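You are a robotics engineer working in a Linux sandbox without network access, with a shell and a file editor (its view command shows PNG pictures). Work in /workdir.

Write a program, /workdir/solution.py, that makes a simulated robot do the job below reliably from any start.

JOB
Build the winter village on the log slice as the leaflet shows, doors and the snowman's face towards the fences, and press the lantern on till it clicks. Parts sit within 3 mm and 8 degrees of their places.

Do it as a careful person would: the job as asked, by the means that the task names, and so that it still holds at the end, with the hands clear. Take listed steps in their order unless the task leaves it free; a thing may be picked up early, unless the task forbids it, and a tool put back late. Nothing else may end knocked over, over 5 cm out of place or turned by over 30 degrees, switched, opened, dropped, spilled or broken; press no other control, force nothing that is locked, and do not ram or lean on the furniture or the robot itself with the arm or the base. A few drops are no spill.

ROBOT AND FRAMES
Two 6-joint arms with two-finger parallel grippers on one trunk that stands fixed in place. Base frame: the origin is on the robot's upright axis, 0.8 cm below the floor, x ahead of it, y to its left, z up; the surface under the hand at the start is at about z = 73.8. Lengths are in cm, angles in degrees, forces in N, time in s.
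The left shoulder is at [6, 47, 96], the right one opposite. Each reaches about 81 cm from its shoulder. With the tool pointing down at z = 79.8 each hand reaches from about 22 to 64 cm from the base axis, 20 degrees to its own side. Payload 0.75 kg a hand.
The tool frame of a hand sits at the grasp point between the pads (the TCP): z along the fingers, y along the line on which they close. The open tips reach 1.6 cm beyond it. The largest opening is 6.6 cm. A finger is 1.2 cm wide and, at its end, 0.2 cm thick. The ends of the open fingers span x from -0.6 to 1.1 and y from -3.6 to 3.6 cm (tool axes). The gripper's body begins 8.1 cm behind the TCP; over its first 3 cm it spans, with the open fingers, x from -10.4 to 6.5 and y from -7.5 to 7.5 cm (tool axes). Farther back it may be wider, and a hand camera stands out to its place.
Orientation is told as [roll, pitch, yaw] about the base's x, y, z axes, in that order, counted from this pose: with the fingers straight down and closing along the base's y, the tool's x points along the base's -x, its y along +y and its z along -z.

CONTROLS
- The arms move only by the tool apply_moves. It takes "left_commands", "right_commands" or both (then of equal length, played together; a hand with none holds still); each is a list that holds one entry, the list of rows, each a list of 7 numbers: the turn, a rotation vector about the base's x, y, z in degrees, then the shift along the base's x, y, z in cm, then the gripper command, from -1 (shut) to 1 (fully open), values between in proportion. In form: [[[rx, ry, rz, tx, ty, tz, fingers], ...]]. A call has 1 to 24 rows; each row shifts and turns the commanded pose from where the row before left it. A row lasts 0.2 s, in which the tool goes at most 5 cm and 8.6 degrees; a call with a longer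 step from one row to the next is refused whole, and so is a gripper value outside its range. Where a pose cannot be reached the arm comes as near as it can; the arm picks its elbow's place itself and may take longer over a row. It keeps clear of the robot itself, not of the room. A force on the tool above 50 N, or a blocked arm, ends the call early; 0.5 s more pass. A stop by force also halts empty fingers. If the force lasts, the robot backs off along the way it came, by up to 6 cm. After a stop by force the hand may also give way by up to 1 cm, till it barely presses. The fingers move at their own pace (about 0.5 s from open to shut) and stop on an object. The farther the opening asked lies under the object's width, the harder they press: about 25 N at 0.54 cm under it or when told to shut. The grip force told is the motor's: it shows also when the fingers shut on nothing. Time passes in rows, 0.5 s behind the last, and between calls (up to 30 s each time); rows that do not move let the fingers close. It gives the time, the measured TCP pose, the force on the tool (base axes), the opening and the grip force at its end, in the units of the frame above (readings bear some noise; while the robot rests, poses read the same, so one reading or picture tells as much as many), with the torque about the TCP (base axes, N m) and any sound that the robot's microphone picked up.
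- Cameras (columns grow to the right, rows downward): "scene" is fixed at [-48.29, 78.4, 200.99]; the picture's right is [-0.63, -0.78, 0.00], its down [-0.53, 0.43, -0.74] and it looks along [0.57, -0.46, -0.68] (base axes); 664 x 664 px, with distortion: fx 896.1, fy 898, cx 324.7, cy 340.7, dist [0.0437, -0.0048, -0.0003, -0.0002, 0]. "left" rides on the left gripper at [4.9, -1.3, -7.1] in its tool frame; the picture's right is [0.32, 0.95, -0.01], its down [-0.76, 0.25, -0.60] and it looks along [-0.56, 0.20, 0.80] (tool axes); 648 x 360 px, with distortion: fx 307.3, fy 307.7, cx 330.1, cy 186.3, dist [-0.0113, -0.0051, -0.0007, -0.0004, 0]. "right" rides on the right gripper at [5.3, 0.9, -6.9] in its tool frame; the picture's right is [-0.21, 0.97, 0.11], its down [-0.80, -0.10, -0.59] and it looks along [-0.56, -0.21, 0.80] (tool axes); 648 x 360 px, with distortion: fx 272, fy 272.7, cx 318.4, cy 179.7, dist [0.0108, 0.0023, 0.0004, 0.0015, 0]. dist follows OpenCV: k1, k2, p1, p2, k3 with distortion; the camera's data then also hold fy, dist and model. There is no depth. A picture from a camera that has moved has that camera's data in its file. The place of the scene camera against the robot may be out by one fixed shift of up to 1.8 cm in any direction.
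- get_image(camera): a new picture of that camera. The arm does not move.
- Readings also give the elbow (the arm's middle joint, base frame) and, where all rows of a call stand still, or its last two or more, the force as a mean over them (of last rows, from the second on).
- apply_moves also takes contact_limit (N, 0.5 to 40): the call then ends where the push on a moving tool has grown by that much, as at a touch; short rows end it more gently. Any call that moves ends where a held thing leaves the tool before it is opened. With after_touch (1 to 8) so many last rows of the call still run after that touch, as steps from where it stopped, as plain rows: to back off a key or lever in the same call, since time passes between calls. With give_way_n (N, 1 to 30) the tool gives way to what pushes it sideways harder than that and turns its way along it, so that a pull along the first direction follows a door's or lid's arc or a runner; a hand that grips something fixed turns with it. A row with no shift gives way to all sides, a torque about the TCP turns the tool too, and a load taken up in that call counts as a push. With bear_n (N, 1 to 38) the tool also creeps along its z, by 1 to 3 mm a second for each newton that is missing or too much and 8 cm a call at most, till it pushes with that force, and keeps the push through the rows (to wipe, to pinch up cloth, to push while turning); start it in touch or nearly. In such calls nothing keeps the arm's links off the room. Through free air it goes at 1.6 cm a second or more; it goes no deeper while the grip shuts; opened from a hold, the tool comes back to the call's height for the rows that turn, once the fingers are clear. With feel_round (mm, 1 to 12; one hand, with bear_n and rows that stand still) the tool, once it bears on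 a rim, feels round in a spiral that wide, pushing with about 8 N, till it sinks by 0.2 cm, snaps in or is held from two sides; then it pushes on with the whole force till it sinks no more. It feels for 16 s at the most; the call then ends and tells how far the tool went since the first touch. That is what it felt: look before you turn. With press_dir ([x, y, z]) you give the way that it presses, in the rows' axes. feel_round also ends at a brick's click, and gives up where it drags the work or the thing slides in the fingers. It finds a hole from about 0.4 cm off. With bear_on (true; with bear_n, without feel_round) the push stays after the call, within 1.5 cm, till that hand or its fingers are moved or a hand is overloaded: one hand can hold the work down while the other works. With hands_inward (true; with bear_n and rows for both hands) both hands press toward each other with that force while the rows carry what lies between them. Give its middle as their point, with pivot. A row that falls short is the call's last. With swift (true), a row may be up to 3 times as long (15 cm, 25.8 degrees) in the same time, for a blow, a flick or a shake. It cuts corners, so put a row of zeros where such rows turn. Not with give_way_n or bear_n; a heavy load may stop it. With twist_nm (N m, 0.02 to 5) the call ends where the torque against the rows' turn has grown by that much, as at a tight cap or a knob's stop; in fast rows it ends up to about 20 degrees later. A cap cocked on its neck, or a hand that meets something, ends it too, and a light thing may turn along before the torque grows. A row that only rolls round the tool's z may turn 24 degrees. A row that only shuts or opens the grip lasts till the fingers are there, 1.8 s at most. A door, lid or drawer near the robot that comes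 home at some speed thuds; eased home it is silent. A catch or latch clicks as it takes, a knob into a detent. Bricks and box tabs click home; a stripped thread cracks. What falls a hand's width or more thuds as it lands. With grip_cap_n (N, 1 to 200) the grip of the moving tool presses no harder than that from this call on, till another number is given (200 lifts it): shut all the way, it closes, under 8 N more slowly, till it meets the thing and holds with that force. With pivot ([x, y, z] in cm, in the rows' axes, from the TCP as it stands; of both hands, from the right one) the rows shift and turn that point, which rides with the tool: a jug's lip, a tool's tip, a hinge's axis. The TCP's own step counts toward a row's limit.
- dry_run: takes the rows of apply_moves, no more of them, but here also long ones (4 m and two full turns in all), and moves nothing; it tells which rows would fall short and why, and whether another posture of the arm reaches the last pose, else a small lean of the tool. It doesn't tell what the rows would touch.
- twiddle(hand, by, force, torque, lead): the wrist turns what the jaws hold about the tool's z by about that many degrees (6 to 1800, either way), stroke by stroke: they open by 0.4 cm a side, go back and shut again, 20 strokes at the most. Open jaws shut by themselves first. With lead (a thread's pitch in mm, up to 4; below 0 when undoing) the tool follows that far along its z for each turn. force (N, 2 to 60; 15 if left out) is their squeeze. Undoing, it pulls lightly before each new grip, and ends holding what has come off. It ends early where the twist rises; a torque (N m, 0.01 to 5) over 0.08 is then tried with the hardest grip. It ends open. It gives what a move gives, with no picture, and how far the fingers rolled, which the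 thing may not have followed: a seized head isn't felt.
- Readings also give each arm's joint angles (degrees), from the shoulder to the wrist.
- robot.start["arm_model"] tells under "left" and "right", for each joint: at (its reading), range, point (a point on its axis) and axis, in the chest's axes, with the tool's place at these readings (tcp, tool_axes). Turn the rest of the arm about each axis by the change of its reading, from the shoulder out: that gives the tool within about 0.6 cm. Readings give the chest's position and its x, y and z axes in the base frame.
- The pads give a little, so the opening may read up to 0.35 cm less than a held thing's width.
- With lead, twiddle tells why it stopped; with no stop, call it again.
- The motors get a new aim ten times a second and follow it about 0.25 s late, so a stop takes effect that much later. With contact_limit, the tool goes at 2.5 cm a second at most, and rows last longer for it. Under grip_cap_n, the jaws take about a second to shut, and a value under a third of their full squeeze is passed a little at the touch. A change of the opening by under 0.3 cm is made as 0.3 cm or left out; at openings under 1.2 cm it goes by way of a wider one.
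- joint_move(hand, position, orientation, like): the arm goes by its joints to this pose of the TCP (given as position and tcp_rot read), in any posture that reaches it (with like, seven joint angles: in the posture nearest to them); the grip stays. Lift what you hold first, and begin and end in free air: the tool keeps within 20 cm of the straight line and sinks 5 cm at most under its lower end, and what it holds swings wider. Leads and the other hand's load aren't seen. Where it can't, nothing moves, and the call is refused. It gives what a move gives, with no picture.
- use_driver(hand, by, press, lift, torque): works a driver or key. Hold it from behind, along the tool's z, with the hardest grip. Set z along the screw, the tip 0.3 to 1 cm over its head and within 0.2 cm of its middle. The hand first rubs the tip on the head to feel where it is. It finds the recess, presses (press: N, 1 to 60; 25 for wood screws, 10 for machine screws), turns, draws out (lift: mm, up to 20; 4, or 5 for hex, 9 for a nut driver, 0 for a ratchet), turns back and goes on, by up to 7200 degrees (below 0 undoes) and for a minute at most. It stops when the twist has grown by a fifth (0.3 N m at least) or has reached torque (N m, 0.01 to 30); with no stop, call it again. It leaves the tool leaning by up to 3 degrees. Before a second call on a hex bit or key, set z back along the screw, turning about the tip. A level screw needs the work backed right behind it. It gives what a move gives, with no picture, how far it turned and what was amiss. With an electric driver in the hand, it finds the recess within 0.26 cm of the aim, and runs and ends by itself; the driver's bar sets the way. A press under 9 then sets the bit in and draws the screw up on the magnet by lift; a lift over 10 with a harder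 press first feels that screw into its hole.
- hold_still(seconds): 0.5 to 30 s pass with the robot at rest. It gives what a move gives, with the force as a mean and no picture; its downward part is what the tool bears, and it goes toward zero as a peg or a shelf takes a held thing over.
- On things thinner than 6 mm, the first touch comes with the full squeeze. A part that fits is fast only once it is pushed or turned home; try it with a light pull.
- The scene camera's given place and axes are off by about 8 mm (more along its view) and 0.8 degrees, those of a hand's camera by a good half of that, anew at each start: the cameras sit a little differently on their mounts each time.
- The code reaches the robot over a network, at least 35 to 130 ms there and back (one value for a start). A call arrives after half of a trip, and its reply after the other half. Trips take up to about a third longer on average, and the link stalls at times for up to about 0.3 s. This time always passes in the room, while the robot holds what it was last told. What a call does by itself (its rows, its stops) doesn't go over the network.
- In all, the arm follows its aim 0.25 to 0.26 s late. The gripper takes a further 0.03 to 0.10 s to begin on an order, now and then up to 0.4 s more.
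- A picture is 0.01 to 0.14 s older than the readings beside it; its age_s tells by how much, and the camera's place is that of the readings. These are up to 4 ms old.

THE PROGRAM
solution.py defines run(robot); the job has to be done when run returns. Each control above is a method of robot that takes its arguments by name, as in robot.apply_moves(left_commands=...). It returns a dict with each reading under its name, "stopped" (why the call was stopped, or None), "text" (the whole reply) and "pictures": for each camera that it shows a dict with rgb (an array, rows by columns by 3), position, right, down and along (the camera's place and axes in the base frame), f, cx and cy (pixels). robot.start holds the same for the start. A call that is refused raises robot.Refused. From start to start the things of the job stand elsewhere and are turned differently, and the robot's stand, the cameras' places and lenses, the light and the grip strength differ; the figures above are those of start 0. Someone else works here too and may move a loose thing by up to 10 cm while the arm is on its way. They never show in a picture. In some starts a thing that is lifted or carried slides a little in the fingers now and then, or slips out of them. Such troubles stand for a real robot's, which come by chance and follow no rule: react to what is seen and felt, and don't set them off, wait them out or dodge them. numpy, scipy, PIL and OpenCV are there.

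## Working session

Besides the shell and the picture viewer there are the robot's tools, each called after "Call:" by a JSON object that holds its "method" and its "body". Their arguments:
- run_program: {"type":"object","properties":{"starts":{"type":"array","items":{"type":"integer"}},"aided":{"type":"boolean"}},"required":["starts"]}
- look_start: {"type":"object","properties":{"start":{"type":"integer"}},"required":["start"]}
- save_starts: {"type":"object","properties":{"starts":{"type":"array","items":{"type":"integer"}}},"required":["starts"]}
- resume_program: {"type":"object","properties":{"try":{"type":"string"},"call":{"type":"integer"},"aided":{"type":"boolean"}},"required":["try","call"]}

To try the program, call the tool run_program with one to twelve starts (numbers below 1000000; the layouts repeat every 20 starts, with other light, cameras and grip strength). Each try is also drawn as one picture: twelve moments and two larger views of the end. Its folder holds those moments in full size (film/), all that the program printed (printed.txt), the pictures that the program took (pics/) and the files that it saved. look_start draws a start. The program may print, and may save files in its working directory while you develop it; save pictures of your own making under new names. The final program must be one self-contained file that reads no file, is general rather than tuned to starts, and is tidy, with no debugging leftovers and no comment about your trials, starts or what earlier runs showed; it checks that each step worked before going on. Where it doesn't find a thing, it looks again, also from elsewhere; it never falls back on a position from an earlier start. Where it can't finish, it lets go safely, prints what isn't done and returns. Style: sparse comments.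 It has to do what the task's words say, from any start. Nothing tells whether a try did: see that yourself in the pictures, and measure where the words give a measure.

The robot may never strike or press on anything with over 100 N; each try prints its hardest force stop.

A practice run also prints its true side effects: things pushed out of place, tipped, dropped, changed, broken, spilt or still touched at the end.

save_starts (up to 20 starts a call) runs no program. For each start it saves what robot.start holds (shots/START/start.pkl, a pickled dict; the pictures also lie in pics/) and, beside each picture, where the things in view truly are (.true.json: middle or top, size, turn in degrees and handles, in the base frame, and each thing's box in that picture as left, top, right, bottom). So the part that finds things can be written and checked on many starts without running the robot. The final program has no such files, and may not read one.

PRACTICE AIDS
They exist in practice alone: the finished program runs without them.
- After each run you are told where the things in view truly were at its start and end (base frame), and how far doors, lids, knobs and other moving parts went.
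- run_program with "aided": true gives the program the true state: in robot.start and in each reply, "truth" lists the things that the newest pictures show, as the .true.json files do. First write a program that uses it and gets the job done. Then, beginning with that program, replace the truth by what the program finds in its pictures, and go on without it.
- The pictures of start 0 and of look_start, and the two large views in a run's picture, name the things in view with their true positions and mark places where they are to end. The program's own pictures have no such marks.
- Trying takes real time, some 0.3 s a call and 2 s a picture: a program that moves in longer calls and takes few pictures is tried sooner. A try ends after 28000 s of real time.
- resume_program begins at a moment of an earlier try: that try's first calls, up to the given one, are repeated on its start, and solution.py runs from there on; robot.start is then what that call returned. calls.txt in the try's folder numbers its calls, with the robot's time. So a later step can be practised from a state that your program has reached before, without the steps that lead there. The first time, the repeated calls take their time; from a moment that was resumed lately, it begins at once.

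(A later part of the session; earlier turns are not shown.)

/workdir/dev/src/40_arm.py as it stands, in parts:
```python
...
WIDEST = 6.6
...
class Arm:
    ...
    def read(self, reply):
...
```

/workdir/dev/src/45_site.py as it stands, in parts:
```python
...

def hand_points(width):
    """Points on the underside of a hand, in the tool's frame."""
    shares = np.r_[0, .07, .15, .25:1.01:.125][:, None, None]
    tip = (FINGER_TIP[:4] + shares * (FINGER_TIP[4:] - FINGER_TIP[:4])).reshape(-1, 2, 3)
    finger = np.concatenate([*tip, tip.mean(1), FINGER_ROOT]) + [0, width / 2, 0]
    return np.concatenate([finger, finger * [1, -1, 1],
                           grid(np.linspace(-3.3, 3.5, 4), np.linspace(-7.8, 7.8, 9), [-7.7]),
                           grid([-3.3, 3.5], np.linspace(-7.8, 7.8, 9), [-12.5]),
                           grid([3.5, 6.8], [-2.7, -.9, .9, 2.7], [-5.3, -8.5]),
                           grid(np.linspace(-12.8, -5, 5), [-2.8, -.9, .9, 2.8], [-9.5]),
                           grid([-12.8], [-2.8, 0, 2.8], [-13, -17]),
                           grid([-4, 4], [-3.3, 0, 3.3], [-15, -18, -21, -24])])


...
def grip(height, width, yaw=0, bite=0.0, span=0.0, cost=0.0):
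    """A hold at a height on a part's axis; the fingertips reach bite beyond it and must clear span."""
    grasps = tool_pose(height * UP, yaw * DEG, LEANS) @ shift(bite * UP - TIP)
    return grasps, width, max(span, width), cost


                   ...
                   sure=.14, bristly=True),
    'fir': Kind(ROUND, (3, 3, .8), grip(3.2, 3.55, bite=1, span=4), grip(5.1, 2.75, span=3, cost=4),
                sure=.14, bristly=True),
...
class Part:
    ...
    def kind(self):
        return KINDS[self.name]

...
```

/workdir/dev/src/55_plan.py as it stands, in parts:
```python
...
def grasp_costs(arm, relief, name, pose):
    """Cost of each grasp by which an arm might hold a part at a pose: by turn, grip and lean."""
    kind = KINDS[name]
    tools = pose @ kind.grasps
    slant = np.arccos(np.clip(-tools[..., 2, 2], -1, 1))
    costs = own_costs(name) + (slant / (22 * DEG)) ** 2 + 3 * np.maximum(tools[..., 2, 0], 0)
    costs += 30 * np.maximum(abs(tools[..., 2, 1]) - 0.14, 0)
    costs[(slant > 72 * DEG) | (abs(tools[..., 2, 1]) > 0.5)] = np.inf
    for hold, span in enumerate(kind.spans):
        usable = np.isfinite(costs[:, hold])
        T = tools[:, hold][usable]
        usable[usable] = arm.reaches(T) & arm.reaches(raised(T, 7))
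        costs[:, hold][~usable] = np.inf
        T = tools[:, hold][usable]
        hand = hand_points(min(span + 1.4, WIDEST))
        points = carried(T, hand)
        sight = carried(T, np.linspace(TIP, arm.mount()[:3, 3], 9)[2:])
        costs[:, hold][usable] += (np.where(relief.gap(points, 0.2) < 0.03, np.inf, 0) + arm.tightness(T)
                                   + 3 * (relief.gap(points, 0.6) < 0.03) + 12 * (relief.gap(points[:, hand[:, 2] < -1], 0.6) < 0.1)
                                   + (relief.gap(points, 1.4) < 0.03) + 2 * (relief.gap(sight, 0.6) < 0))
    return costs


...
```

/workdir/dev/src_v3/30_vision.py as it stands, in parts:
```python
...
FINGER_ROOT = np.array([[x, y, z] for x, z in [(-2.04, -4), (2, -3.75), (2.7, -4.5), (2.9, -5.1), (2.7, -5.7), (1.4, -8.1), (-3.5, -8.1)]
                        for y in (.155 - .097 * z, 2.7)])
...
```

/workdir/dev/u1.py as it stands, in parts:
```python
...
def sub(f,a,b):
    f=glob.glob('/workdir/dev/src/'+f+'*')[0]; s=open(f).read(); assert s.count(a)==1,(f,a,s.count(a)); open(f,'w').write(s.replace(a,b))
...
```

```bash
cd /workdir && cat dev/src/40_arm.py dev/src/30_vision.py
```

```text
# ---------------------------------------------------------------- arms

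UPPER_ARM, FOREARM, HAND = np.array([6.0, 0.0, 30.0]), 30.0, 20.0
JOINT_LOW = np.array([-170, -60, 27, -165, 14, -168]) * DEG
JOINT_HIGH = np.array([170, 68.5, 165, 165, 121, 168]) * DEG
WIDEST = 6.6
# spreads of: joint offsets, their growth with load, the shoulder's pose, the camera's mount
ERROR_SPREAD = np.r_[np.array([1, 1, 1.5, 3, 3, 3, .01, .5, .5, .3, .3, .01, .15, .15, .01]) * DEG,
                     [.3] * 3, [.15 * DEG] * 3, [.03] * 3]


def joint_loads(q):
    """Gravity's torque on each joint, as a share of its largest."""
    fore = q[..., 1] + q[..., 2]
    s, c = np.sin(fore), np.cos(fore)
    s3, c3, s4, c4 = np.sin(q[..., 3]), np.cos(q[..., 3]), np.sin(q[..., 4]), np.cos(q[..., 4])
    elbow = 0.8 * s + 0.2 * (s * c4 + c * c3 * s4)
    return np.stack([0 * s, 0.57 * np.sin(q[..., 1] + 0.2) + 0.43 * elbow, elbow,
                     -s * s3 * s4, s * c3 * c4 + c * s4, 0 * s], -1)


def forward(q):
    """Tool pose from the shoulder."""
    return (turn(2, q[..., 0]) @ turn(1, q[..., 1]) @ shift(UPPER_ARM) @ turn(1, q[..., 2])
            @ shift(FOREARM * UP) @ turn(2, q[..., 3]) @ turn(1, q[..., 4]) @ turn(2, q[..., 5])
            @ shift(HAND * UP))


def backward(T, straightest=0):
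    """Joint angles for a tool pose from the shoulder, or the nearest with the elbow at its straightest."""
    wrist = T[..., :3, 3] - HAND * T[..., :3, 2]
    upper, crook = length(UPPER_ARM), np.arctan2(UPPER_ARM[0], UPPER_ARM[2])
    bend = np.arccos(np.clip((length(wrist) ** 2 - upper ** 2 - FOREARM ** 2) / (2 * upper * FOREARM), -1, 1))
    bend = np.maximum(bend, straightest - crook)
    lift = (np.arctan2(length(wrist[..., :2]), wrist[..., 2]) - crook
            - np.arctan2(FOREARM * np.sin(bend), upper + FOREARM * np.cos(bend)))
    waist = np.arctan2(wrist[..., 1], wrist[..., 0])
    M = inverse(turn(2, waist) @ turn(1, lift + bend + crook)) @ T
    return np.stack([waist, lift, bend + crook, np.arctan2(M[..., 1, 2], M[..., 0, 2]),
                     np.arccos(np.clip(M[..., 2, 2], -1, 1)), np.arctan2(M[..., 2, 1], -M[..., 2, 0])], -1)


def tool_pose(position, yaw, lean):
    """The tool pointing down, its fingers swung by lean towards the direction yaw."""
    return shift(position) @ turn(2, yaw) @ turn(1, np.pi - lean)


class Arm:
    """One arm: its calibration, and moves that allow for the friction in its joints."""

    def __init__(self, robot, name):
        start = robot.start
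        self.robot, self.name = robot, name
        self.shoulder = np.add(start['chest position'], start['arm_model'][name]['point'][1])
        self.errors = np.zeros(len(ERROR_SPREAD))
        self.strain = np.zeros(6)
        self.load = self.hold = self.first_hold = None
        self.tables, self.clicked = {}, False
        self.read(start)
        self.opening = self.width
        self.given_mount = inverse(shift(self.shoulder) @ forward(self.q)) @ camera_pose(start['pictures'][name])
        self.fitted_mount = self.given_mount

    def read(self, reply):
        T = shift(reply[self.name + '_position'] - self.shoulder)
        T[:3, :3] = Rotation.from_euler('xyz', reply[self.name + '_tcp_rot'], degrees=True).as_matrix()
        self.q = backward(T @ turn(1, np.pi))
        self.width = reply[self.name + '_gripper_width']
        self.force = np.array(reply.get(self.name + '_mean force', reply[self.name + '_wrist_force']))
        self.clicked |= any(sound in str(reply.get('heard')) for sound in ('click', 'snap'))
        self.reply = reply

    def tool_at(self, q, errors=None):
        e = self.errors if errors is None else errors
        return shift(self.shoulder) @ motion(e[12:18]) @ forward(q + e[:6] + e[6:12] * joint_loads(q))

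    def mount(self, errors=None):
        return self.fitted_mount @ motion((self.errors if errors is None else errors)[18:])

    @property
    def tool(self):
        return self.tool_at(self.q)

    def joints_for(self, T):
        e = self.errors
        q = backward(inverse(shift(self.shoulder) @ motion(e[12:18])) @ T, JOINT_LOW[2] - 2 * DEG) - e[:6]
        return q - e[6:12] * joint_loads(q)

    def reaches(self, T):
        q = self.joints_for(T)
        return np.all((q > JOINT_LOW) & (q < JOINT_HIGH), -1)

    def tightness(self, T):
        """Cost of joints near their limits."""
        q = self.joints_for(T)
        return 2 * np.sum(np.maximum(1 - np.minimum(q - JOINT_LOW, JOINT_HIGH - q) / (20 * DEG), 0) ** 2, -1)

    def bearing(self, point):
        return np.arctan2(point[1] - self.shoulder[1], point[0] - self.shoulder[0])

    @staticmethod
    def play(q):
        """How far each joint's command must lead before the joint moves."""
        return (np.array([.14, .55, .2, .1, .12, .1]) + [0, .82, .2, 0, 0, 0] * abs(joint_loads(q))) * DEG

    @staticmethod
    def sag(q):
        return np.array([0, 2, .45, .35, .3, 0]) * joint_loads(q) * DEG

    def send(self, steps):
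        fingers = float(np.clip(2 * self.opening / WIDEST - 1, -1, 1))
        rows = [[*map(float, step[:3] / DEG), *map(float, step[3:]), fingers] for step in steps]
        self.read(self.robot.apply_moves(**{self.name + '_commands': [rows]}))
        return self.reply

    def follow(self, path, trust=1.0):
        """Goes through the joint angles of path. False if the arm was stopped.

        trust is the share of the miss at the end that the next move makes up for: none in contact.
        """
        before = reached = self.q
        strain = self.strain
        aims = [before + strain - self.sag(before)]
        for q in path:
            moving = abs(q - reached) > 0.02 * DEG + 0.1 * self.play(q) * ((q - reached) * strain < 0)
            strain = np.where(moving, np.sign(q - reached) * self.play(q), strain)
            reached = np.where(moving, q, reached)
            aims.append(reached + strain - self.sag(reached))
        poses, steps = forward(np.array(aims)), []
        for step in change(poses[:-1], poses[1:]):
            count = int(max(length(step[3:]) / 4.9, length(step[:3]) / (8.4 * DEG))) + 1
            steps += [step / count] * count
        steps.append(np.zeros(6))
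        for begin in range(0, len(steps), 24):
            if self.send(steps[begin:begin + 24])['stopped']:
                break
        self.strain = strain + reached - self.q
        if self.reply['stopped']:
            self.strain = self.sag(self.q)
        else:
            play = self.play(self.q)
            pulled = (self.q - before) * np.sign(strain) > 0.12 * DEG
            self.strain += trust * (np.where(pulled, np.sign(strain) * play, np.clip(self.strain, -play, play)) - self.strain)
        return not self.reply['stopped']

    def go(self, *goals, pace=1.2, trust=0.5):
        """Goes straight through nearby poses."""
        legs = [self.line(a, b, pace) for a, b in zip((self.tool, *goals), goals)]
        return self.follow(np.concatenate(legs), trust=trust)

    def lean_on(self, more):
        """Winds the joints' commands further against what the hand bears on."""
        before = self.q
        aim = before + self.strain - self.sag(before)
        self.send([change(forward(aim), forward(aim + more)) / 2] * 2 + [np.zeros(6)] * 2)
        self.strain = self.sag(self.q) if self.reply['stopped'] else self.strain + more + before - self.q

    def unlock(self):
        """Bends the elbow again if it has snapped through straight."""
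        angles = np.array(self.reply[self.name + '_joint angles'])
        if angles[3] < 14:
            position = self.reply[self.name + '_position'] + 4 * UP - 5 * turn(2, self.q[0])[:3, 0]
            self.read(self.robot.joint_move(hand=self.name, position=position.tolist(), orientation=self.reply[self.name + '_tcp_rot'],
                                            like=(angles + [0, -25, 0, 45, 0, -20, 0]).tolist()))
            self.strain = np.zeros(6)

    def line(self, start, goal, pace=3.0):
        """Joint angles along the straight way between two poses."""
        whole, swing = change(start, goal), abs(self.joints_for(goal) - self.joints_for(start))[2]
        count = int(max(length(whole[3:]) / pace, max(swing, length(whole[:3])) / (1.6 * pace * DEG))) + 1
        return self.joints_for(nudged(start, np.arange(1, count + 1)[:, None] / count * whole))

    def sweep(self, start, goal):
        """Joint angles along a way on which the joints turn evenly and the height changes evenly."""
        a, b = self.joints_for(start), self.joints_for(goal)
        share = np.linspace(0, 1, 301)
        path = a + share[:, None] * (b - a)
        poses = self.tool_at(path)
        poses[:, 2, 3] = np.maximum(poses[:, 2, 3], start[2, 3] + share * (goal[2, 3] - start[2, 3]))
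        path = self.joints_for(poses)
        steps = change(poses[:-1], poses[1:])
        rows = np.r_[0, np.cumsum(np.maximum(length(steps[:, 3:]) / 4, length(steps[:, :3]) / (7.5 * DEG)))]
        marks = np.linspace(min(0.3, rows[-1]), rows[-1], int(rows[-1]) + 2)
        return np.stack([np.interp(marks, rows, joint) for joint in path.T], 1)

    def still_holds(self):
        if self.reply['stopped']:
            self.set_fingers(0)
        self.load.pose = self.tool @ self.hold
        return self.width > 0.2

    def set_fingers(self, opening, rows=3):
        self.opening = min(opening, WIDEST)
        self.send(np.zeros((rows, 6)))

    def look(self):
        picture = self.robot.get_image(camera=self.name)['pictures'][self.name]
        self.q = backward(shift(-self.shoulder) @ camera_pose(picture) @ inverse(self.given_mount))
        view = View(picture, self.tool @ self.mount())
        view.q, view.width, view.tool, view.arm = self.q, self.width, self.tool, self
        view.clear[view.cover([carried(self.tool, corners) for corners in fingers(self.width)]) > 0] = 0
        return view


# ---------------------------------------------------------------- pictures

RECESS, MAT, TABLE = -0.8, -2.4, -3.6  # heights from the slice's face
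MAT_HALF = np.array([37.9, 15.9])


def camera_pose(picture):
    T = shift(picture['position'])
    T[:3, :3] = Rotation.from_matrix(np.transpose([picture['right'], picture['down'], picture['along']])).as_matrix()
    return T


def sample(image, pixels, mode=cv2.INTER_LINEAR):
    flat = np.float32(pixels).reshape(-1, 2)
    padded = np.zeros((len(flat) // 512 + 1, 512, 2), np.float32)
    padded.reshape(-1, 2)[:len(flat)] = flat
    values = cv2.remap(image, padded, None, mode).reshape((-1,) + image.shape[2:])
    return values[:len(flat)].reshape(pixels.shape[:-1] + image.shape[2:])


class View:
    """An undistorted picture with its camera's pose. What lies below floor is out of sight."""
    floor = -np.inf

    def __init__(self, picture, pose=None):
        self.set_lens(np.array([picture['f'], picture.get('fy', picture['f'])]), np.array([picture['cx'], picture['cy']]))
        rgb = np.ascontiguousarray(picture['rgb'], np.uint8)
        maps = cv2.initUndistortRectifyMap(self.K, np.float64(picture.get('dist', np.zeros(5))), None, self.K,
                                           rgb.shape[1::-1], cv2.CV_32FC1)
        self.set_colours(cv2.remap(rgb, *maps, cv2.INTER_CUBIC, borderMode=cv2.BORDER_REPLICATE))
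        inside = cv2.remap(np.ones(rgb.shape[:2], np.uint8), *maps, cv2.INTER_NEAREST)
        self.frame = cv2.erode(inside, np.ones((5, 5)), borderValue=0)
        self.clear = self.frame.copy()
        self.pose = camera_pose(picture) if pose is None else pose

    def set_lens(self, focal, middle):
        self.focal, self.middle = focal, middle
        self.K = np.array([[focal[0], 0, middle[0]], [0, focal[1], middle[1]], [0, 0, 1]])

    def set_colours(self, rgb):
        self.rgb, self.smooth = rgb, cv2.GaussianBlur(np.float32(rgb), (0, 0), 0.7)

    def coarsened(self, size):
        """The same view with larger pixels and without fine grain."""
        def shrunk(image, mode=cv2.INTER_NEAREST):
            return cv2.resize(image, None, None, 1 / size, 1 / size, mode)

        view = copy.copy(self)
        view.set_lens(self.focal / size, (self.middle + 0.5) / size - 0.5)
        view.set_colours(shrunk(cv2.medianBlur(self.rgb, 2 * round(2 * size) + 1), cv2.INTER_AREA))
        view.frame, view.clear, view.codes = map(shrunk, (self.frame, self.clear, self.codes))
        return view

    def pixels(self, points):
        P = (self.K @ inverse(self.pose)[:3]).astype(points.dtype)
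        u, v, depth = P[:, :3] @ points.reshape(-1, 3).T + P[:, 3:]
        depth = np.where(depth > 0.05, depth, 1e-3)
        return np.stack([u / depth, v / depth], -1).reshape(points.shape[:-1] + (2,))

    def cover(self, hulls, margin=2):
        """Mask of the pixels that convex sets of points cover."""
        mask = np.zeros_like(self.frame)
        for corners in hulls:
            outline = cv2.convexHull(np.int32(np.rint(np.clip(self.pixels(corners), -9000, 9000))))
            cv2.fillConvexPoly(mask, outline, 1)
        return cv2.dilate(mask, np.ones((2 * margin + 1, 2 * margin + 1)))

    def without(self, hulls):
        """The same view with the pixels of some things left out."""
        view = copy.copy(self)
        ahead = [hull for hull in hulls if np.all((hull - self.pose[:3, 3]) @ self.pose[:3, 2] > 0.3)]
        view.clear = self.clear & ~self.cover(ahead, 3)
        return view

    def ground_cover(self, points):
        """Like cover, for a dense set of points of which some may be behind the camera."""
        ahead = points[(points - self.pose[:3, 3]) @ self.pose[:3, 2] > 2]
        return self.cover([ahead] if len(ahead) else [], 0)

    def encode(self, S, mat):
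        """Gives each pixel a code for its colour and for what lies behind: table, mat or slice."""
        sheet = grid(np.linspace(-1, 1, 20), np.linspace(-1, 1, 10), [0])
        log = carried(S, np.r_[SLICE_POINTS, SLICE_POINTS + MAT * UP] * [1.05, 1.06, 1])
        zone = np.maximum(self.ground_cover(carried(mat, sheet * [*MAT_HALF - 0.8, 1])), 2 * self.ground_cover(log))
        self.codes = (self.rgb >> 3) @ np.int32([1024, 32, 1]) + np.int32(zone) * 32 ** 3
        self.work = self.clear & self.ground_cover(carried(mat, sheet * [*MAT_HALF + 14, 1]))


FINGER_TIP = np.array([[-.07, 0, 1.6], [.92, 0, 1.6], [-.07, .18, 1.6], [.92, .18, 1.6],
                       [-2.04, .54, -4], [2.05, .54, -4], [-2.04, 2.65, -4], [2.05, 2.65, -4]])
FINGER_ROOT = np.array([[x, y, z] for x, z in [(-2.04, -4), (2, -3.75), (2.7, -4.5), (2.9, -5.1), (2.7, -5.7), (1.4, -8.1), (-3.5, -8.1)]
                        for y in (.155 - .097 * z, 2.7)])


def fingers(width):
    return [(corners + [0, width / 2, 0]) * [1, side, 1] for corners in (FINGER_TIP, FINGER_ROOT) for side in (-1, 1)]


def finger_edges(view, T):
    """The fingers' outline in a view whose pose is in the tool's frame."""
    found = []
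    for side in (-1, 1):
        for a, b, shares, outward in ((0, 4, np.linspace(.04, .95, 25), [-1, -1, 0]),
                                      (0, 1, np.linspace(.15, .85, 8), [0, -1, 1]),
                                      (3, 7, np.linspace(.04, .6, 25), [1, 1, 0])):
            if outward[1] > 0 or view.width / 2 - side * view.pose[1, 3] > 0.6:
                along = FINGER_TIP[b] - FINGER_TIP[a]
                found += [np.multiply([FINGER_TIP[a] + share * along + [0, view.width / 2, 0], along, outward], [1, side, 1])
                          for share in shares]
    points, tangents, outward = np.swapaxes(found, 0, 1) @ T[:3, :3].T
    return points + T[:3, 3], tangents, outward


RECESSES = [(-4, 6, 2.85, 2.85), (.4, 6, 5.05, 3.65), (10.5, .5, 4.25, 3.25), (-5, -8.2, 5.65, 1.45), (2.8, -8.2, 5.65, 1.45)]
BORES = [(-10.5, 4, 3.13), (7.8, 7.2, 3.13), (-12.2, -3, 2.53), (10.2, -6.2, 2.53), (-4.5, -1.5, 2.22), (3.5, -1.8, 2.73)]


def slice_edges():
    """Points on the edges of the slice's pale face, with the directions in which it lies."""
    points, normals = [], []
    for x, y, long, wide in RECESSES:
        for side in (-1, 1):
            for a in np.linspace(-.42, .42, int(3 * long)):
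                points.append([x + a * long, y + side * wide / 2, 0])
                normals.append([0, side, 0])
            for a in np.linspace(-.36, .36, int(3 * wide)):
                points.append([x + side * long / 2, y + a * wide, 0])
                normals.append([side, 0, 0])
    for (x, y, across), a in itertools.product(BORES, np.arange(0, 360, 20) * DEG):
        normals.append([np.cos(a), np.sin(a), 0])
        points.append([x, y, 0] + np.multiply(normals[-1], across / 2))
    for a in np.arange(0, 360, 2) * DEG:
        normals.append(-unit(np.array([np.cos(a) / 16.3, np.sin(a) / 11.85, 0])))
        points.append([16.29 * np.cos(a), 11.85 * np.sin(a), 0] - normals[-1] * (.048 * np.sin(5 * a + .15) + .033 * np.sin(11 * a - 1.17)))
    return np.array(points), np.array(normals, float)


SLICE_POINTS, SLICE_NORMALS = slice_edges()
PALENESS = np.float32([0.1, 0.3, 0.6])
SLICE_SEEN = 0.45


def slopes(grey, blur):
    """Gradient field with the strong edges all equally long."""
    grey = cv2.GaussianBlur(grey, (0, 0), blur)
    field = np.dstack([cv2.Sobel(grey, -1, 1, 0), cv2.Sobel(grey, -1, 0, 1)]) / 8
    return field / (length(field)[..., None] + 9 / blur)


def search_slice(view, height):
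    """Rough pose of the slice, wherever it lies in the picture."""
    cell, corner = 0.4, np.array([10.0, -55.0])
    spots = grid(np.arange(275), np.arange(190))[:, ::-1] * cell + corner
    pixels = view.pixels(np.c_[spots, np.full(len(spots), height)]).reshape(275, 190, 2)
    field = slopes(sample(view.smooth, pixels) @ PALENESS, 1) * sample(view.clear, pixels)[..., None]
    best = (-np.inf, None)
    for yaw in np.arange(0, 360, 3) * DEG:
        template = np.zeros((91, 91, 2), np.float32)
        at = np.rint(carried(turn(2, yaw), SLICE_POINTS) / cell).astype(int) + 45
        np.add.at(template, (at[:, 1], at[:, 0]), carried(turn(2, yaw), SLICE_NORMALS)[:, :2])
        _, score, _, place = cv2.minMaxLoc(cv2.matchTemplate(field, template, cv2.TM_CCORR))
        if score > best[0]:
            best = (score, shift([*(corner + np.add(place, 45) * cell), height]) @ turn(2, yaw))
    return best[1]


def swing_to_slice(view, T, span):
    """The slice's pose T, swung about the camera by up to span degrees to match the picture."""
    field = slopes(view.smooth @ PALENESS, 2.5) * view.clear[..., None]
    points, normals = carried(T, SLICE_POINTS[::2]), SLICE_NORMALS[::2] @ T[:3, :3].T
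    across = across_edges(view, points, np.cross(normals, UP), normals)[1]
    steps = np.arange(-span, span + 0.1, 0.8)
    swings = view.pose @ motion(grid(steps, steps, steps[::2], [0], [0], [0]) * DEG) @ inverse(view.pose)
    scores = np.sum(sample(field, view.pixels(carried(swings, points))) * across, (1, 2))
    return swings[np.argmax(scores)] @ T


def across_edges(view, points, tangents, outward):
    """Pixels of edge points and the directions across their edges."""
    pixels = view.pixels(points)
    across = unit((view.pixels(points + 0.01 * tangents) - pixels)[:, ::-1] * [1, -1])
    side = np.sum((view.pixels(points + 0.01 * outward) - pixels) * across, 1)
    return pixels, across * np.where(side < 0, -1, 1)[:, None]


def nearest_edges(view, pixels, across, reach, contrast=None):
    """How far along `across` the picture has an edge, and how strong it is."""
    steps = np.arange(-reach - 1, reach + 1.1, 0.5)
    line = pixels[:, None] + steps[:, None] * across[:, None]
    colours = sample(view.smooth, line)
    rise = colours[:, 2:] - colours[:, :-2]
    rise = length(rise) / 1.7 if contrast is None else np.maximum(rise @ contrast, 0)
    a, b, c = rise[:, :-2], rise[:, 1:-1], rise[:, 2:]
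    peak = b * (b >= a) * (b >= c) * sample(view.clear, line[:, 2:-2], cv2.INTER_NEAREST)
    best = np.arange(len(pixels)), np.argmax(peak * np.exp(-(steps[2:-2] / reach) ** 2), 1)
    finer = 0.25 * (a[best] - c[best]) / np.minimum(a[best] - 2 * b[best] + c[best], -1e-6)
    return steps[2:-2][best[1]] + np.clip(finer, -0.5, 0.5), peak[best]


def fit(views, edges_of, T, prior, reaches, anchor=None, contrast=None):
    """Moves the pose T till its edges lie on those in the views.

    Gives the pose, the information that the views hold on it, and the share of edges met.
    """
    anchor = T if anchor is None else anchor
    for reach in reaches:
        rates, gaps, strengths = [], [], []
        for view in views:
            points, tangents, outward = edges_of(view, T)
            pixels, across = across_edges(view, points, tangents, outward)
            seen = sample(view.clear, pixels, cv2.INTER_NEAREST) > 0
            points, pixels, across = points[seen], pixels[seen], across[seen]
            gap, strength = nearest_edges(view, pixels, across, reach, contrast)
            depth = (points - view.pose[:3, 3]) @ view.pose[:3, 2]
            pull = np.c_[across * view.focal, -np.sum(across * (pixels - view.middle), 1)]
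            pull = pull @ view.pose[:3, :3].T / depth[:, None]
            rates.append(np.c_[np.cross(points - T[:3, 3], pull), pull])
            gaps.append(gap)
            strengths.append(strength)
        rate, gap, strength = map(np.concatenate, (rates, gaps, strengths))
        trust = np.clip((strength - 2) / 8, 0, 1)
        spread, step = max(0.45, reach / 4), np.zeros(6)
        for softness in (3, 1.5, 1, 1):
            weight = trust / (1 + ((gap - rate @ step) / (softness * spread)) ** 2) / (2 * spread) ** 2
            information = rate.T * weight @ rate
            step = np.linalg.solve(information + prior, rate.T * weight @ gap + prior @ change(T, anchor))
        T = nudged(T, step)
    met = (abs(gap - rate @ step) < 1) & (strength > 3)
    return T, information, met.sum() / (len(met) + 10)


def fit_slice(views, T, prior, reaches):
    def edges_of(view, T):
        normals = SLICE_NORMALS @ T[:3, :3].T
        return carried(T, SLICE_POINTS), np.cross(normals, T[:3, 2]), normals
    return fit(views, edges_of, T, prior, reaches, contrast=PALENESS)


def find_slice(view, T):
    """Fits the slice near T or, failing that, wherever it is in the picture."""
    found = fit_slice([view], swing_to_slice(view, T, 4), firmness(5, 5, 3, 3), [10, 6, 4, 2, 2])
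    if found[2] > 0.55:
        return found
    return fit_slice([view], swing_to_slice(view, search_slice(view, T[2, 3]), 2.4), firmness(5, 10, 3, 3), [14, 10, 6, 4, 2, 2])


def least_squares(residuals, x, spread, rounds=4):
    for _ in range(rounds):
        r = residuals(x)
        J = np.stack([(residuals(x + step) - r) * 1e3 for step in np.diag(spread) * 1e-3], 1)
        x = x - spread * np.linalg.solve(J.T @ J, J.T @ r)
    return x
```

```bash
cd /workdir && cp -r dev/src dev/src_v4 && python3 dev/summ.py 015; cat dev/nt; grep -n "PLAN brown\|DROPPED" runs/015_start54/notes.txt; cat dev/t_plan.py
```

```text
40 ['791', '1351', '66'] survey search tower 4 0.17 ; survey search tower 4 1.77 ; survey search church 4 0.17 ; survey search church 4 0.14 ; survey search church 4 0.18 ; survey search hat 4 1.41 
41 ['632', '975', '43'] 470:lanR0/25 [the held thing left th] [the held thing left th]; 598:firR1/30 [the held thing left th] DROP lost; 632:firL0/-5 INF UNFIN
44 ['753', '1197', '55'] 302:blurooL0/-5 INF; 394:bodR0/-25 a2; 499:lamposL0/5 a2
46 ['801', '1346', '50'] 214:towR1/35 a6; 543:lamR0/15 lost; 694:sprL0/40 a3
47 ['758', '1236', '89'] survey search tower 4 1.82 ; survey search lantern 4 0.69 ; survey search hat 4 0.00 ; survey search hat 4 0.93 ; 397:spiL0/5 a3; 536:hatL0/0 lost; 551:hatL0/0 lost; 566:hatL0/0 lost; 581:hatL0/0 lost; 684:lanL0/25 [the held thing left th] a2 DROP lost; 758:lanL0/-5 INF UNFIN
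49 ['761', '1271', '95'] 269:towL0/0 a2; 650:firR1/-45 lost UNFIN
51 ['702', '1098', '50'] survey search tower 4 1.79 ; 186:chuL0/0 lost; 400:hatR0/15 a2; 580:sprL0/5 [the arm would meet the] [the arm would meet the] [the arm would meet the] lost
54 ['862', '1390', '87'] 200:chuL0/5* lost; 320:towL1/20 a2; 390:brorooR1/20 [the held thing left th] DROP lost; 481:brorooR1/-65 lost; 734:lanR0/40 [the held thing left th]; 825:firR1/35 [the held thing left th] DROP lost; 862:firL0/-5 INF UNFIN
55 ['768', '1308', '74'] 587:firL0/10 a2
56 ['764', '1282', '50'] 414:heaR0/35 lost; 587:firR1/35 a5
58 ['763', '1182', '50'] survey search fir 4 0.73 ; 368:bodR0/30 a2; 499:lanL0/10 a5
59 ['831', '1347', '79'] survey search tower 4 1.34 ; 457:lamposL0/5 a2; 643:sprL0/35 a3 [thud, thud] lost; 728:sprL0/-85* lost; 831:sprL0/-5 INF UNFIN
#!/bin/bash
# dev/nt RUN FROM TO [exclude-regex]
awk -v a=$2 -v b=$3 '$1>=a && $1<=b' /workdir/runs/$1/notes.txt | grep -vE "${4:-slice 0}" | cut -c1-5,17-170 | tr -s ' '
205: 366   617   55 PLAN brown roof right cost 11.31 grip 0 lean 10.00 rest
216: 390   653   55 PLAN brown roof right cost 2.20 grip 1 lean 20.00 
224: 402   670   56  DROPPED
236: 481   804   65 PLAN brown roof right cost 48.76 grip 1 lean -65.00 
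248: 512   862   70 PLAN brown roof right cost 16.36 grip 1 lean -10.00 rest
259: 535   900   71 PLAN brown roof right cost 3.45 grip 1 lean -15.00 
528: 844  1364   83  DROPPED
exec(open('dev/u1.py').read())
def mksite(s):
    r=R(); r.start=pickle.load(open(f'shots/{s}/start.pkl','rb')); site=Site(r); tr=truth_of(s); lg=tr[0]; S=shift([*lg['centre'][:2],lg['foot_top_z'][1]])@turn(2,lg['yaw']*DEG)
    site.mat=S@inverse(site.slice)@site.mat; site.slice=S
    site.parts=[Part(NAMES[t['name']],shift([*t['centre'][:2],t['foot_top_z'][0]])@turn(2,t['yaw']*DEG)) for t in tr if t['name'] in NAMES]
    def free(n,x,y):
        g=carried(site.mat,grid(np.arange(x-6,x+7),np.arange(y-3,y+4),[0])); rl=Relief(site.ground()+[h for p in site.parts for h in p.hulls()])
        for m in (4,3,2,1):
            ok=rl.height(g,m)<site.mat[2,3]+.1
            if ok.any(): site.parts.append(Part(n,shift(g[ok][len(g[ok])//2])@turn(2,s))); return
    if not any(p.name=='lantern' for p in site.parts): free('lantern',13,-12)
    if sum(p.name=='fence' for p in site.parts)<2: free('fence',25,-11)
    site.post_hole=next(p.hulls()[0] for p in site.parts if p.name=='lamp post')
    return site
_h=hardship
def hardship(site,S):
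    h=_h(site,S); print('(%.0f %.1f %.1f)=%.0f'%(*(change(site.slice,S)[2:5]/[DEG,1,1]),h),end=' '); HS.append((h,S)); return h
HS=[]
if __name__=='__main__':
  for n in KINDS: print(n,[int(np.degrees(np.arccos(a[0][2,2]))) for a in rests(n)],end='; ')
  print()
  for s in map(int,sys.argv[1:]):
    site=mksite(s); out=[]; t0=time.time(); site.home=site.slice; HS.clear(); w=best_drag(site)
    if w is not None: a,P=fingertip_poses(site,w,0); print(a.name,P[0,:3,2]); site.slice=min(HS,key=lambda o:o[0])[1]
    for place in site.places:
        loose=[p for p in site.parts if p.name==place.name and all(p is not o.part for o in site.places)]
        if not loose: out.append('??'); continue
        part,m=min(((p,plan(site,p,place)) for p in loose),key=lambda o:o[1].cost)
        if m.cost>5: out.append('%s:%s%d/%d%s=%.0f'%(place.name[-6:].replace(' ',''),m.arm.name[0].upper(),m.grip,round(np.arcsin(-m.grasp[2,0])/DEG),'*' if m.rest is not None else '',m.cost))
        part.pose=place.pose(site.slice); place.part=part
    print(s,'%.0fs'%(time.time()-t0),*out)
```

```bash
cd /workdir && dev/nt 015_start54 366 560; echo; dev/nt 015_start46 214 275 | head -70
```

```text
 366 track tower met 0.78 judge 0.93 [-0.51 0.22 -0.25 -0.75 -1.22 -1.19]
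 366 front tower lead 0.28 0.48 0.00
 366 sits tower [ 0.52 -0.08 -1.18] tilt 0.26 turned 0.04
 366 PLAN brown roof right cost 11.31 grip 0 lean 10.00 rest
 369 track brown roof met 0.93 judge 1.52 [ 0.09 0.01 0.03 -0.06 -0.21 -0.56]
 371 track brown roof met 0.93 judge 1.26 [ 0.05 0.07 -0.02 0.16 0. -0.3 ]
 373 track brown roof met 0.85 judge 1.43 [ 0.05 0. 0.06 -0.25 0.01 0.09]
 375 gripped 3.92 miss [-0.33 0.04 -2.28] [-1.12 -0.06 -1.75]
 378 hold met 0.89 slid 0.89 w 3.92 [-0.01 0. -0.04 0.02 -0.05 -0.1 ] [-0. 0.01 -0. 0.01 0. -0. ]
 380 hold met 0.86 slid 0.87 w 3.92 [-0.06 0.08 -0.01 0.05 -0.03 -0.11] [-0. 0.02 -0.01 0.02 0. -0.04]
 382 hold met 0.87 slid 0.88 w 3.92 [-0.02 0.14 -0. 0.13 -0.03 -0.23] [-0.02 0.02 0. 0.02 0.02 -0.05]
 384 touched 1.49 [-9.5 -6.3 9.6]
 390 track brown roof met 0.93 judge 1.53 [-0.05 -0.15 -0.06 0. -0.85 0.24]
 390 sits brown roof [ 131.72 -121.01 -54.15] tilt 0.15 turned 81.06
 390 PLAN brown roof right cost 2.20 grip 1 lean 20.00 
 392 track brown roof met 0.96 judge 1.49 [-0.08 0. -0.14 0.17 0.37 -0.22]
 394 track brown roof met 0.94 judge 1.22 [ 0.35 -0.2 -0.21 0.29 -0.19 -0.37]
 396 track brown roof met 0.94 judge 1.09 [ 0.04 -0.27 -0.23 -0.01 0.38 0.47]
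 397 gripped 4.72 miss [-1.45 0.56 -0.71] [-1.28 1.11 -0.13]
 400 hold met 0.93 slid 0.92 w 4.72 [ 0.47 -0.06 0.41 -0.21 -0.12 -0.36] [-0.04 -0.43 -0.01 -0.05 0.02 -0.2 ]
 401 SAYS stopped in row 13 (right hand): the held thing left the tool; the commanded pose is now the measured one
 402 RESULT brown roof attempt 0
 402 DROPPED
 414 search brown roof 16 0.26 (array([ 49.95, -11.93, 76.11]), np.float64(-0.6759295591983135))
 414 refit 0.37 0.53 [-16.48 21.4 -4.37 0.3 -0.54 1.29] 0.29
 414 refit 0.27 0.34 [ 11.88 20.03 5.65 -13.71 3.41 -0.28] 0.00
 424 search brown roof 4 0.22 (array([ 50.4 , -11.64, 76.42]), np.float64(0.999998129816677))
 424 refit 0.35 0.46 [ 3.79 22.96 2.62 -6.89 -0.39 -6.92] 0.00
 424 refit 0.42 0.46 [ 4.6 -3.63 -2.38 -0.24 0.98 -1.54] 0.09
 470 found brown roof 0.00 [ 50.9 -11.21 73.99]
 481 search brown roof 4 0.35 (array([ 50.64, -11.59, 78.6 ]), np.float64(-0.6781987517127054))
 481 refit 0.36 0.50 [ 9.47 17.67 -2.24 5.39 -2.69 3.77] 0.20
 481 refit 0.25 0.36 [ 4.19 12.24 2.78 -6.22 1.4 8.88] 0.00
 481 sits brown roof [ 74.13 -45.72 -27.57] tilt 124.82 turned 35.47
 481 PLAN brown roof right cost 48.76 grip 1 lean -65.00 
 484 track brown roof met 0.52 judge 0.00 [ 0.16 0.01 -0.16 0.42 0.24 -0.38]
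 486 track brown roof met 0.65 judge 0.00 [ 0.06 -0.24 -0.18 0.15 0.15 -0.4 ]
 488 track brown roof met 0.68 judge 0.00 [ 0.08 0.01 -0.61 -0.3 0.06 0.12]
 489 gripped 0.00 miss [ 0.69 -1.3 0.45] [ 0.11 -2.76 -0.44]
 501 search brown roof 16 0.33 (array([ 50.08, -12.44, 73.96]), np.float64(0.9999998606385433))
 501 refit 0.29 0.93 [33.81 -9.96 -0.04 -2.28 9.91 18.38] 1.16
 501 refit 0.53 0.59 [-6.99 5.66 3.15 -0.09 2.21 -4.25] 0.00
 512 search brown roof 4 0.26 (array([ 50.09, -12.36, 74.01]), np.float64(0.9999996943951314))
 512 refit 0.27 0.59 [27.73 -3.47 1.3 -5.29 6.07 16.22] 0.89
 512 refit 0.91 0.91 [ 0.38 -0.07 -0.02 0.02 0.08 0.05] 1.15
 512 sits brown roof [ 72.14 -49.68 -39.22] tilt 35.53 turned 35.95
 512 PLAN brown roof right cost 16.36 grip 1 lean -10.00 rest
 514 track brown roof met 0.88 judge 0.91 [ 0.06 -0.13 -0.54 -0.38 -0.15 0.17]
 516 track brown roof met 0.88 judge 1.00 [ 0.27 0.02 0.08 0.01 0.05 -0.16]
 518 track brown roof met 0.90 judge 1.08 [ 0.28 0.15 0.27 -0.14 0.07 0.31]
 519 gripped 4.68 miss [ 0.34 0.79 -1.29] [ 0.65 0.77 -1.06]
 522 hold met 0.88 slid 0.88 w 4.68 [-0.91 -0.27 -0.49 -0.36 0.32 0.01] [-0.47 -0.03 -0.27 0.01 0.14 -0.05]
 524 hold met 0.95 slid 0.95 w 4.68 [-0.63 -0.32 -0.36 -0.32 0.29 0.05] [-0.2 -0.01 -0.08 -0.01 0.06 0.01]
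 526 hold met 0.94 slid 0.94 w 4.68 [-0.58 -0.54 -0.19 -0.4 0.25 0.04] [-0.24 -0.03 -0.07 -0.01 0.07 0.02]
 528 touched -0.18 [0.7 1.4 6.6]
 535 track brown roof met 0.91 judge 1.53 [-0.28 0.17 -0.11 -0.45 -0.77 -0.03]
 535 sits brown roof [ 93.33 -57.35 -53.73] tilt 0.08 turned 80.79
 535 PLAN brown roof right cost 3.45 grip 1 lean -15.00 
 537 track brown roof met 0.96 judge 1.51 [-0.05 0.07 -0.09 0.14 0.45 -0.17]
 539 track brown roof met 0.95 judge 1.36 [-0.05 -0. -0.05 0.24 -0.05 0.15]
 541 track brown roof met 0.95 judge 1.51 [ 0.02 -0.06 0.04 -0.17 0.47 0. ]
 542 gripped 4.72 miss [-0.29 -0.18 -0.33] [-0.72 -0.17 -0.08]
 545 hold met 0.96 slid 0.96 w 4.72 [-0.31 0.13 -0.12 -0.1 0.18 -0.16] [-0.09 -0.02 -0.05 -0. 0.03 -0.02]
 548 hold met 0.96 slid 0.96 w 4.72 [-0.11 -0.06 0. -0.29 0.08 0.04] [-0.01 -0.02 -0. -0.01 -0. 0. ]
 548 track cottage met 0.00 judge 0.00 [0. 0. 0. 0. 0. 0.]
 550 hold met 0.96 slid 0.96 w 4.72 [-0.12 -0.02 -0.02 -0.29 0.09 0.03] [ 0.01 -0.01 0.01 -0.01 -0.01 0.02]
 550 track cottage met 0.00 judge 0.00 [0. 0. 0. 0. 0. 0.]
 552 hold met 0.95 slid 0.96 w 4.72 [-0.08 -0.04 0.02 -0.28 0.11 -0.01] [-0.09 -0.03 -0.03 -0.01 0.02 0.01]
 552 track cottage met 0.00 judge 0.00 [0. 0. 0. 0. 0. 0.]
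 553 at mouth [ 1.53 -1.16 3.66] [-0.05 -0.6 2.23] way [-1. 1.] [-0.18 -0.04 -0.27]
 554 slid in [-1.15 2.54 -3.59] [3.7 3.8 6.5]
 556 down [-0.84 1.84 -0.29] [-19.3 -17.5 2. ]
 557 hold met 0.95 slid 0.95 w 4.72 [-0.31 -0.11 -0.09 -0.29 0.12 -0.02] [-0.13 -0.03 -0.04 -0.01 0.03 -0. ]
 557 RESULT brown roof attempt 0

 214 track church met 0.69 judge 1.22 [-0.11 -1.49 0.53 1.25 -0.99 -0.55]
 214 front church lead 0.35 0.55 0.00
 214 sits church [ 0.91 1.14 -0.64] tilt 1.46 turned 0.79
 214 PLAN tower right cost 7.26 grip 1 lean 35.00 
 217 track tower met 0.75 judge 0.99 [ 0.11 0.05 -1.64 0.63 1.2 0.15]
 219 track tower met 0.69 judge 1.47 [ 0.02 0.01 -0.71 0.43 0.51 0.45]
 221 track tower met 0.77 judge 1.30 [ 0.02 -0.06 1.87 -0.66 -1.55 -0.79]
 222 gripped 2.68 miss [ 1.63 -0.3 0.92] [ 1.42 -0.15 1.34]
 225 hold met 0.69 slid 0.70 w 2.68 [-1.27 0.48 0.14 -0.07 0.96 0.21] [-0.15 0.1 -0.06 0.02 0.06 0.06]
 227 hold met 0.79 slid 0.75 w 2.68 [-1.35 0.25 -0.11 -0.27 0.94 0.32] [-0.27 0.08 0.02 -0.23 0.11 0.43]
 229 hold met 0.76 slid 0.76 w 2.68 [ 0.5 0.52 2.09 -0.2 0.07 0.45] [ 0.23 -0.4 0.35 -0.64 -0.12 0.61]
 231 hold met 0.63 slid 0.77 w 2.68 [ 0.6 0.26 2.09 -0.38 -0.07 0.26] [ 0.06 0.55 0.68 -0.19 -0.04 1.02]
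 231 SLID
 232 at mouth [ 2.18 -0.34 -2.08] [ 2.52 0.08 -0.88] way [1. 1.] [-0.26 0.32 -0.14]
 233 slid in [ 1.95 3.31 -1.44] [-7.4 -7.8 4.3]
 235 hold met 0.68 slid 0.70 w 2.68 [ 0.14 -0.26 -0.3 -0.12 -0.09 -0.13] [ 0.08 -1.36 -0.11 -1.07 -0.07 0.09]
 237 hold met 0.72 slid 0.73 w 2.68 [ 0.11 -0.32 -0.34 -0.15 -0.03 -0.18] [ 0.05 -0.32 -0.12 -0.03 -0.01 -0.27]
 239 hold met 0.78 slid 0.75 w 2.68 [ 0.09 -0.49 -0.28 -0.2 -0.01 -0.28] [ 0.02 -0.14 -0.05 -0.02 -0. -0.13]
 239 at mouth [ 0.56 -0.15 3.47] [ 0.56 -0.15 3.47] way [ 1. -1.] [-0.08 -0.11 -0.02]
 241 slid in [ 2.48 1.93 -1.64] [3.22 3.62 3.53]
 242 pushed [ 2.09 0.26 -1.25] [ -9.3 -16.5 2.1]
 244 hold met 0.78 slid 0.79 w 2.68 [ 0.19 -0.39 -0.47 -0.2 -0.14 -0.12] [ 0.01 -0.24 -0.05 -0.12 -0.02 -0.1 ]
 246 hold met 0.75 slid 0.76 w 2.68 [ 0.1 -0.3 -0.46 -0.08 -0.1 -0.19] [ 0.08 -0.24 -0.05 -0.04 -0.02 -0.2 ]
 248 hold met 0.75 slid 0.78 w 2.68 [ 0.11 -0.4 -0.5 -0.18 -0.09 -0.19] [ 0.05 -0.17 -0.05 -0.07 -0.01 -0.09]
 249 at mouth [-1.95 0.38 8.29] [-0.97 1.88 7.08] way [1. 1.] [ 0.64 -0.53 -0.07]
 250 slid in [ 0.5 3.09 -2.13] [-8.2 -7.2 6.9]
 251 pushed [ 0.4 3.19 -2.13] [-6.1 -5.5 8.6]
 253 hold met 0.74 slid 0.74 w 2.68 [ 0.28 -0.32 -0.68 -0.13 -0.33 -0.34] [ 0.05 -0.82 -0.14 -0.53 -0.05 -0.2 ]
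 255 hold met 0.73 slid 0.77 w 2.68 [ 0.22 -0.27 -0.66 -0.06 -0.24 -0.4 ] [ 0.07 -0.21 0.01 0.11 0.02 -0.38]
 257 hold met 0.72 slid 0.76 w 2.68 [ 0.25 -0.37 -0.71 -0.14 -0.29 -0.43] [ 0.09 -0.19 -0. 0.05 0.01 -0.29]
 258 at mouth [0.23 3.36 6.68] [0.12 0.56 3.91] way [ 1. -1.] [ 0.35 0.04 -0.09]
 260 slid in [ 0.63 -0.13 0.03] [-1.5 -2. 8.5]
 261 pushed [ 2.93 -1.37 0.16] [ -8.8 -14.2 4.7]
 263 hold met 0.80 slid 0.79 w 2.68 [ 0.31 -0.28 -0.81 -0.1 -0.4 -0.38] [ 0.08 0.13 0.02 0.36 -0. -0.36]
 265 hold met 0.77 slid 0.77 w 2.68 [ 0.35 -0.28 -0.82 -0.1 -0.47 -0.38] [ 0.07 0.02 0.03 0.17 0. -0.25]
 267 hold met 0.80 slid 0.78 w 2.68 [ 0.25 -0.19 -0.73 0.03 -0.4 -0.45] [ 0.1 0.01 -0. 0.24 0.01 -0.36]
 268 at mouth [ 0.79 -1.58 2.1 ] [ 0.47 -1.02 0.98] way [1. 1.] [-0.13 0.15 -0.27]
 269 slid in [ 0.96 4.58 -1.16] [ 6.1 12. 10.7]
 270 pushed [ 0.97 4.31 -1.08] [ -7.7 -10.1 5.1]
 272 hold met 0.72 slid 0.72 w 2.68 [ 0.38 -0.07 -0.96 -0.01 -0.6 -0.45] [ 0.12 -0.6 -0.06 -0.18 -0.04 -0.34]
 274 hold met 0.71 slid 0.77 w 2.68 [ 0.42 -0.32 -0.96 -0.18 -0.67 -0.44] [ 0.18 -1.02 -0.07 -0.69 -0.1 -0.24]
 274 SLID
```

```bash
cd /workdir && cat > tmp/e1.py <<'EOF'
exec(open('dev/u1.py').read())
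sub('45','''def hand_points(width):
    """Points on the underside of a hand, in the tool's frame."""''','''def hand_points(*widths):
    """Points on the underside of a hand, in the tool's frame."""''')
sub('45','''    finger = np.concatenate([*tip, tip.mean(1), FINGER_ROOT]) + [0, width / 2, 0]
''','''    finger = np.concatenate([points + [0, width / 2, 0] for points in (*tip, tip.mean(1), FINGER_ROOT) for width in widths])
''')
sub('45','''grip(3.2, 3.55, bite=1, span=4), grip(5.1, 2.75, span=3, cost=4),''','''grip(3.2, 3.55, bite=1, span=3.7), grip(3.2, 3.6, bite=.5, span=3.7, cost=3),''')
sub('55','''    for hold, span in enumerate(kind.spans):''','''    for hold, (width, span) in enumerate(zip(kind.widths, kind.spans)):''')
sub('55','''hand = hand_points(min(span + 1.4, WIDEST))''','''hand = hand_points(width, min(span + 1.3, WIDEST))''')
sub('55','''+ 12 * (relief''','''+ 5 * (relief''')
EOF
python3 tmp/e1.py && (seq 0 19 | OMP_NUM_THREADS=1 timeout 560 xargs -P2 -n10 python3 dev/t_plan.py | grep -v "^cottage \[" | sed 's/([^)]*)=[0-9]* //g' | cut -c1-230)
```

```text
  hardship 62.0 (np.float64(31.0), [array([43.2 ,  0.6 , 76.75]), array([38.88, -1.47, 76.75])])
left [ 0.02 -0.09 -1.  ]
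0 43s spire:L0/-5=inf antern:R0/-20=6
  hardship 38.06357836449298 (np.float64(32.06357836449298), None)
1 29s eroof:L0/-15=8 spire:L0/-5=inf antern:L0/30=7 fir:R0/-25=16 spruce:L0/30=5
  hardship 67.72516163503634 (np.float64(61.72516163503634), None)
2 23s spire:L0/-5=inf nbody:R0/40=8 nhead:R0/25=6 hat:R0/25=5 antern:L0/-5=inf fir:R0/-30=15
  hardship 62.0 (np.float64(56.0), None)
3 54s ottage:R1/20*=8 spire:L0/-5=inf nbody:R0/-20=6 antern:L0/-5=inf
  hardship 93.0 (np.float64(62.79196678043823), [array([50.9 ,  7.59, 76.85]), array([46.37,  9.55, 76.85])])
left [ 0.06 -0.16 -0.98]
4 33s eroof:L0/30=10 spire:L0/-5=inf antern:L0/-5=inf fir:R0/-20=8
  hardship 77.46173586689595 (np.float64(31.073392228289016), [array([49.45, 13.42, 76.45]), array([46.68,  9.59, 76.45])])
left [-0.  0. -1.]
5 32s church:L0/30=5 tower:R0/0*=8 eroof:L0/-30=9 spire:L0/-5=inf fir:R0/-25=7
  hardship 62.78759232479388 (np.float64(31.0), [array([43.24,  1.57, 76.75]), array([41.04,  5.32, 76.75])])
left [ 0.02 -0.09 -1.  ]
6 32s tower:R0/10*=7 spire:L0/-5=inf
  hardship 85.97892125102874 (np.float64(51.258848165014015), [array([49.62, 17.33, 75.65]), array([45.02, 19.35, 75.65])])
left [ 0.  0. -1.]
7 44s fence:R0/-25=8 ottage:R0/35*=14 nroof:R0/25=7 spire:L0/-5=inf nbody:R0/0*=8 nhead:L0/35=8 hat:R0/35=7 fir:R0/15*=24
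  hardship 62.46650485027304 (np.float64(56.46650485027304), None)
8 36s fence:R1/15=7 church:L0/15*=7 tower:L0/10*=7 eroof:L0/10*=8 spire:L0/-5=inf antern:L0/-5=inf fir:L0/0*=9
  hardship 103.72952797128687 (np.float64(83.56352374621582), [array([45.34, 12.08, 75.65]), array([40.09, 12.21, 75.65])])
left [ 0.  0. -1.]
9 57s ottage:R2/45=13 nroof:R0/30=10 spire:L0/-5=inf nbody:R0/0*=8 nhead:L0/30=7 hat:R0/30=6 antern:L0/-5=inf fir:R0/-35*=25
  hardship 69.56058735608511 (np.float64(36.39517514176478), [array([43.61,  4.4 , 74.95]), array([39.  ,  6.79, 74.95])])
left [ 0.08 -0.03 -1.  ]
10 72s ottage:R1/20*=9 tower:R0/25*=9 spire:L0/-5=inf fir:R0/-30=14
  hardship 62.0 (np.float64(56.0), None)
11 45s spire:L0/-5=inf antern:L0/-5=inf
  hardship 62.0 (np.float64(56.0), None)
12 34s church:L0/5*=7 tower:R0/15*=8 spire:L0/-5=inf antern:L0/-5=inf fir:R0/20=8
  hardship 67.86278821330947 (np.float64(31.980966785329286), [array([46.6 , -6.32, 76.75]), array([ 43.86, -10.29,  76.75])])
right [ 0.02  0.09 -1.  ]
13 71s fence:L1/5*=9 ottage:R1/-10=6 eroof:L0/-30=9 spire:L0/-5=inf antern:R0/30=6 spruce:L0/0*=9
  hardship 135.86472168938724 (np.float64(82.80701998326006), [array([53.17,  8.02, 75.85]), array([48.01,  7.57, 75.85])])
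left [ 0.17 -0.03 -0.98]
14 55s church:L0/5*=10 tower:R0/25*=14 nroof:R0/10*=11 eroof:L0/-25=7 spire:L0/-5=inf antern:L0/-5=inf fir:R1/-30=22 spruce:L0/35=7
  hardship 85.42818113966993 (np.float64(63.26259660410656), [array([46.37, -7.44, 76.35]), array([41.19, -7.15, 76.35])])
right [ 0.09  0.02 -1.  ]
15 46s church:L0/20*=10 tower:R1/25=5 eroof:L0/10*=10 spire:L0/-5=inf antern:L0/-5=inf spruce:L0/35=6
  hardship 81.8720903149746 (np.float64(38.205952461566625), [array([46.  , 17.81, 75.45]), array([41.34, 15.35, 75.45])])
left [ 0.  0. -1.]
16 48s ottage:R1/20*=11 spire:L0/-5=inf nbody:R0/35=7 antern:R0/50=13 fir:R0/-30=10
  hardship 32.75287685009317 (np.float64(26.752876850093173), None)
17 50s ottage:R0/-20*=11 tower:R0/0*=6 nroof:R0/30=8 spire:L0/-5=inf nbody:R0/0*=6 nhead:L0/-20=7 hat:L0/35=8 antern:L0/35=8 fir:R0/10*=9
  hardship 84.25710299331311 (np.float64(31.0), [array([45.11,  5.  , 76.35]), array([42.51,  1.08, 76.35])])
left [ 0.02 -0.09 -1.  ]
18 50s ottage:R1/15*=8 spire:L0/-5=inf antern:L0/10=6 fir:R0/-20=8
  hardship 95.73680117889663 (np.float64(62.0), [array([49.12,  7.88, 76.85]), array([44.6 ,  9.83, 76.85])])
left [ 0.09 -0.02 -1.  ]
19 42s ottage:R1/15*=8 eroof:L0/20=6 spire:L0/-5=inf antern:L0/-5=inf fir:R0/-25=8
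```

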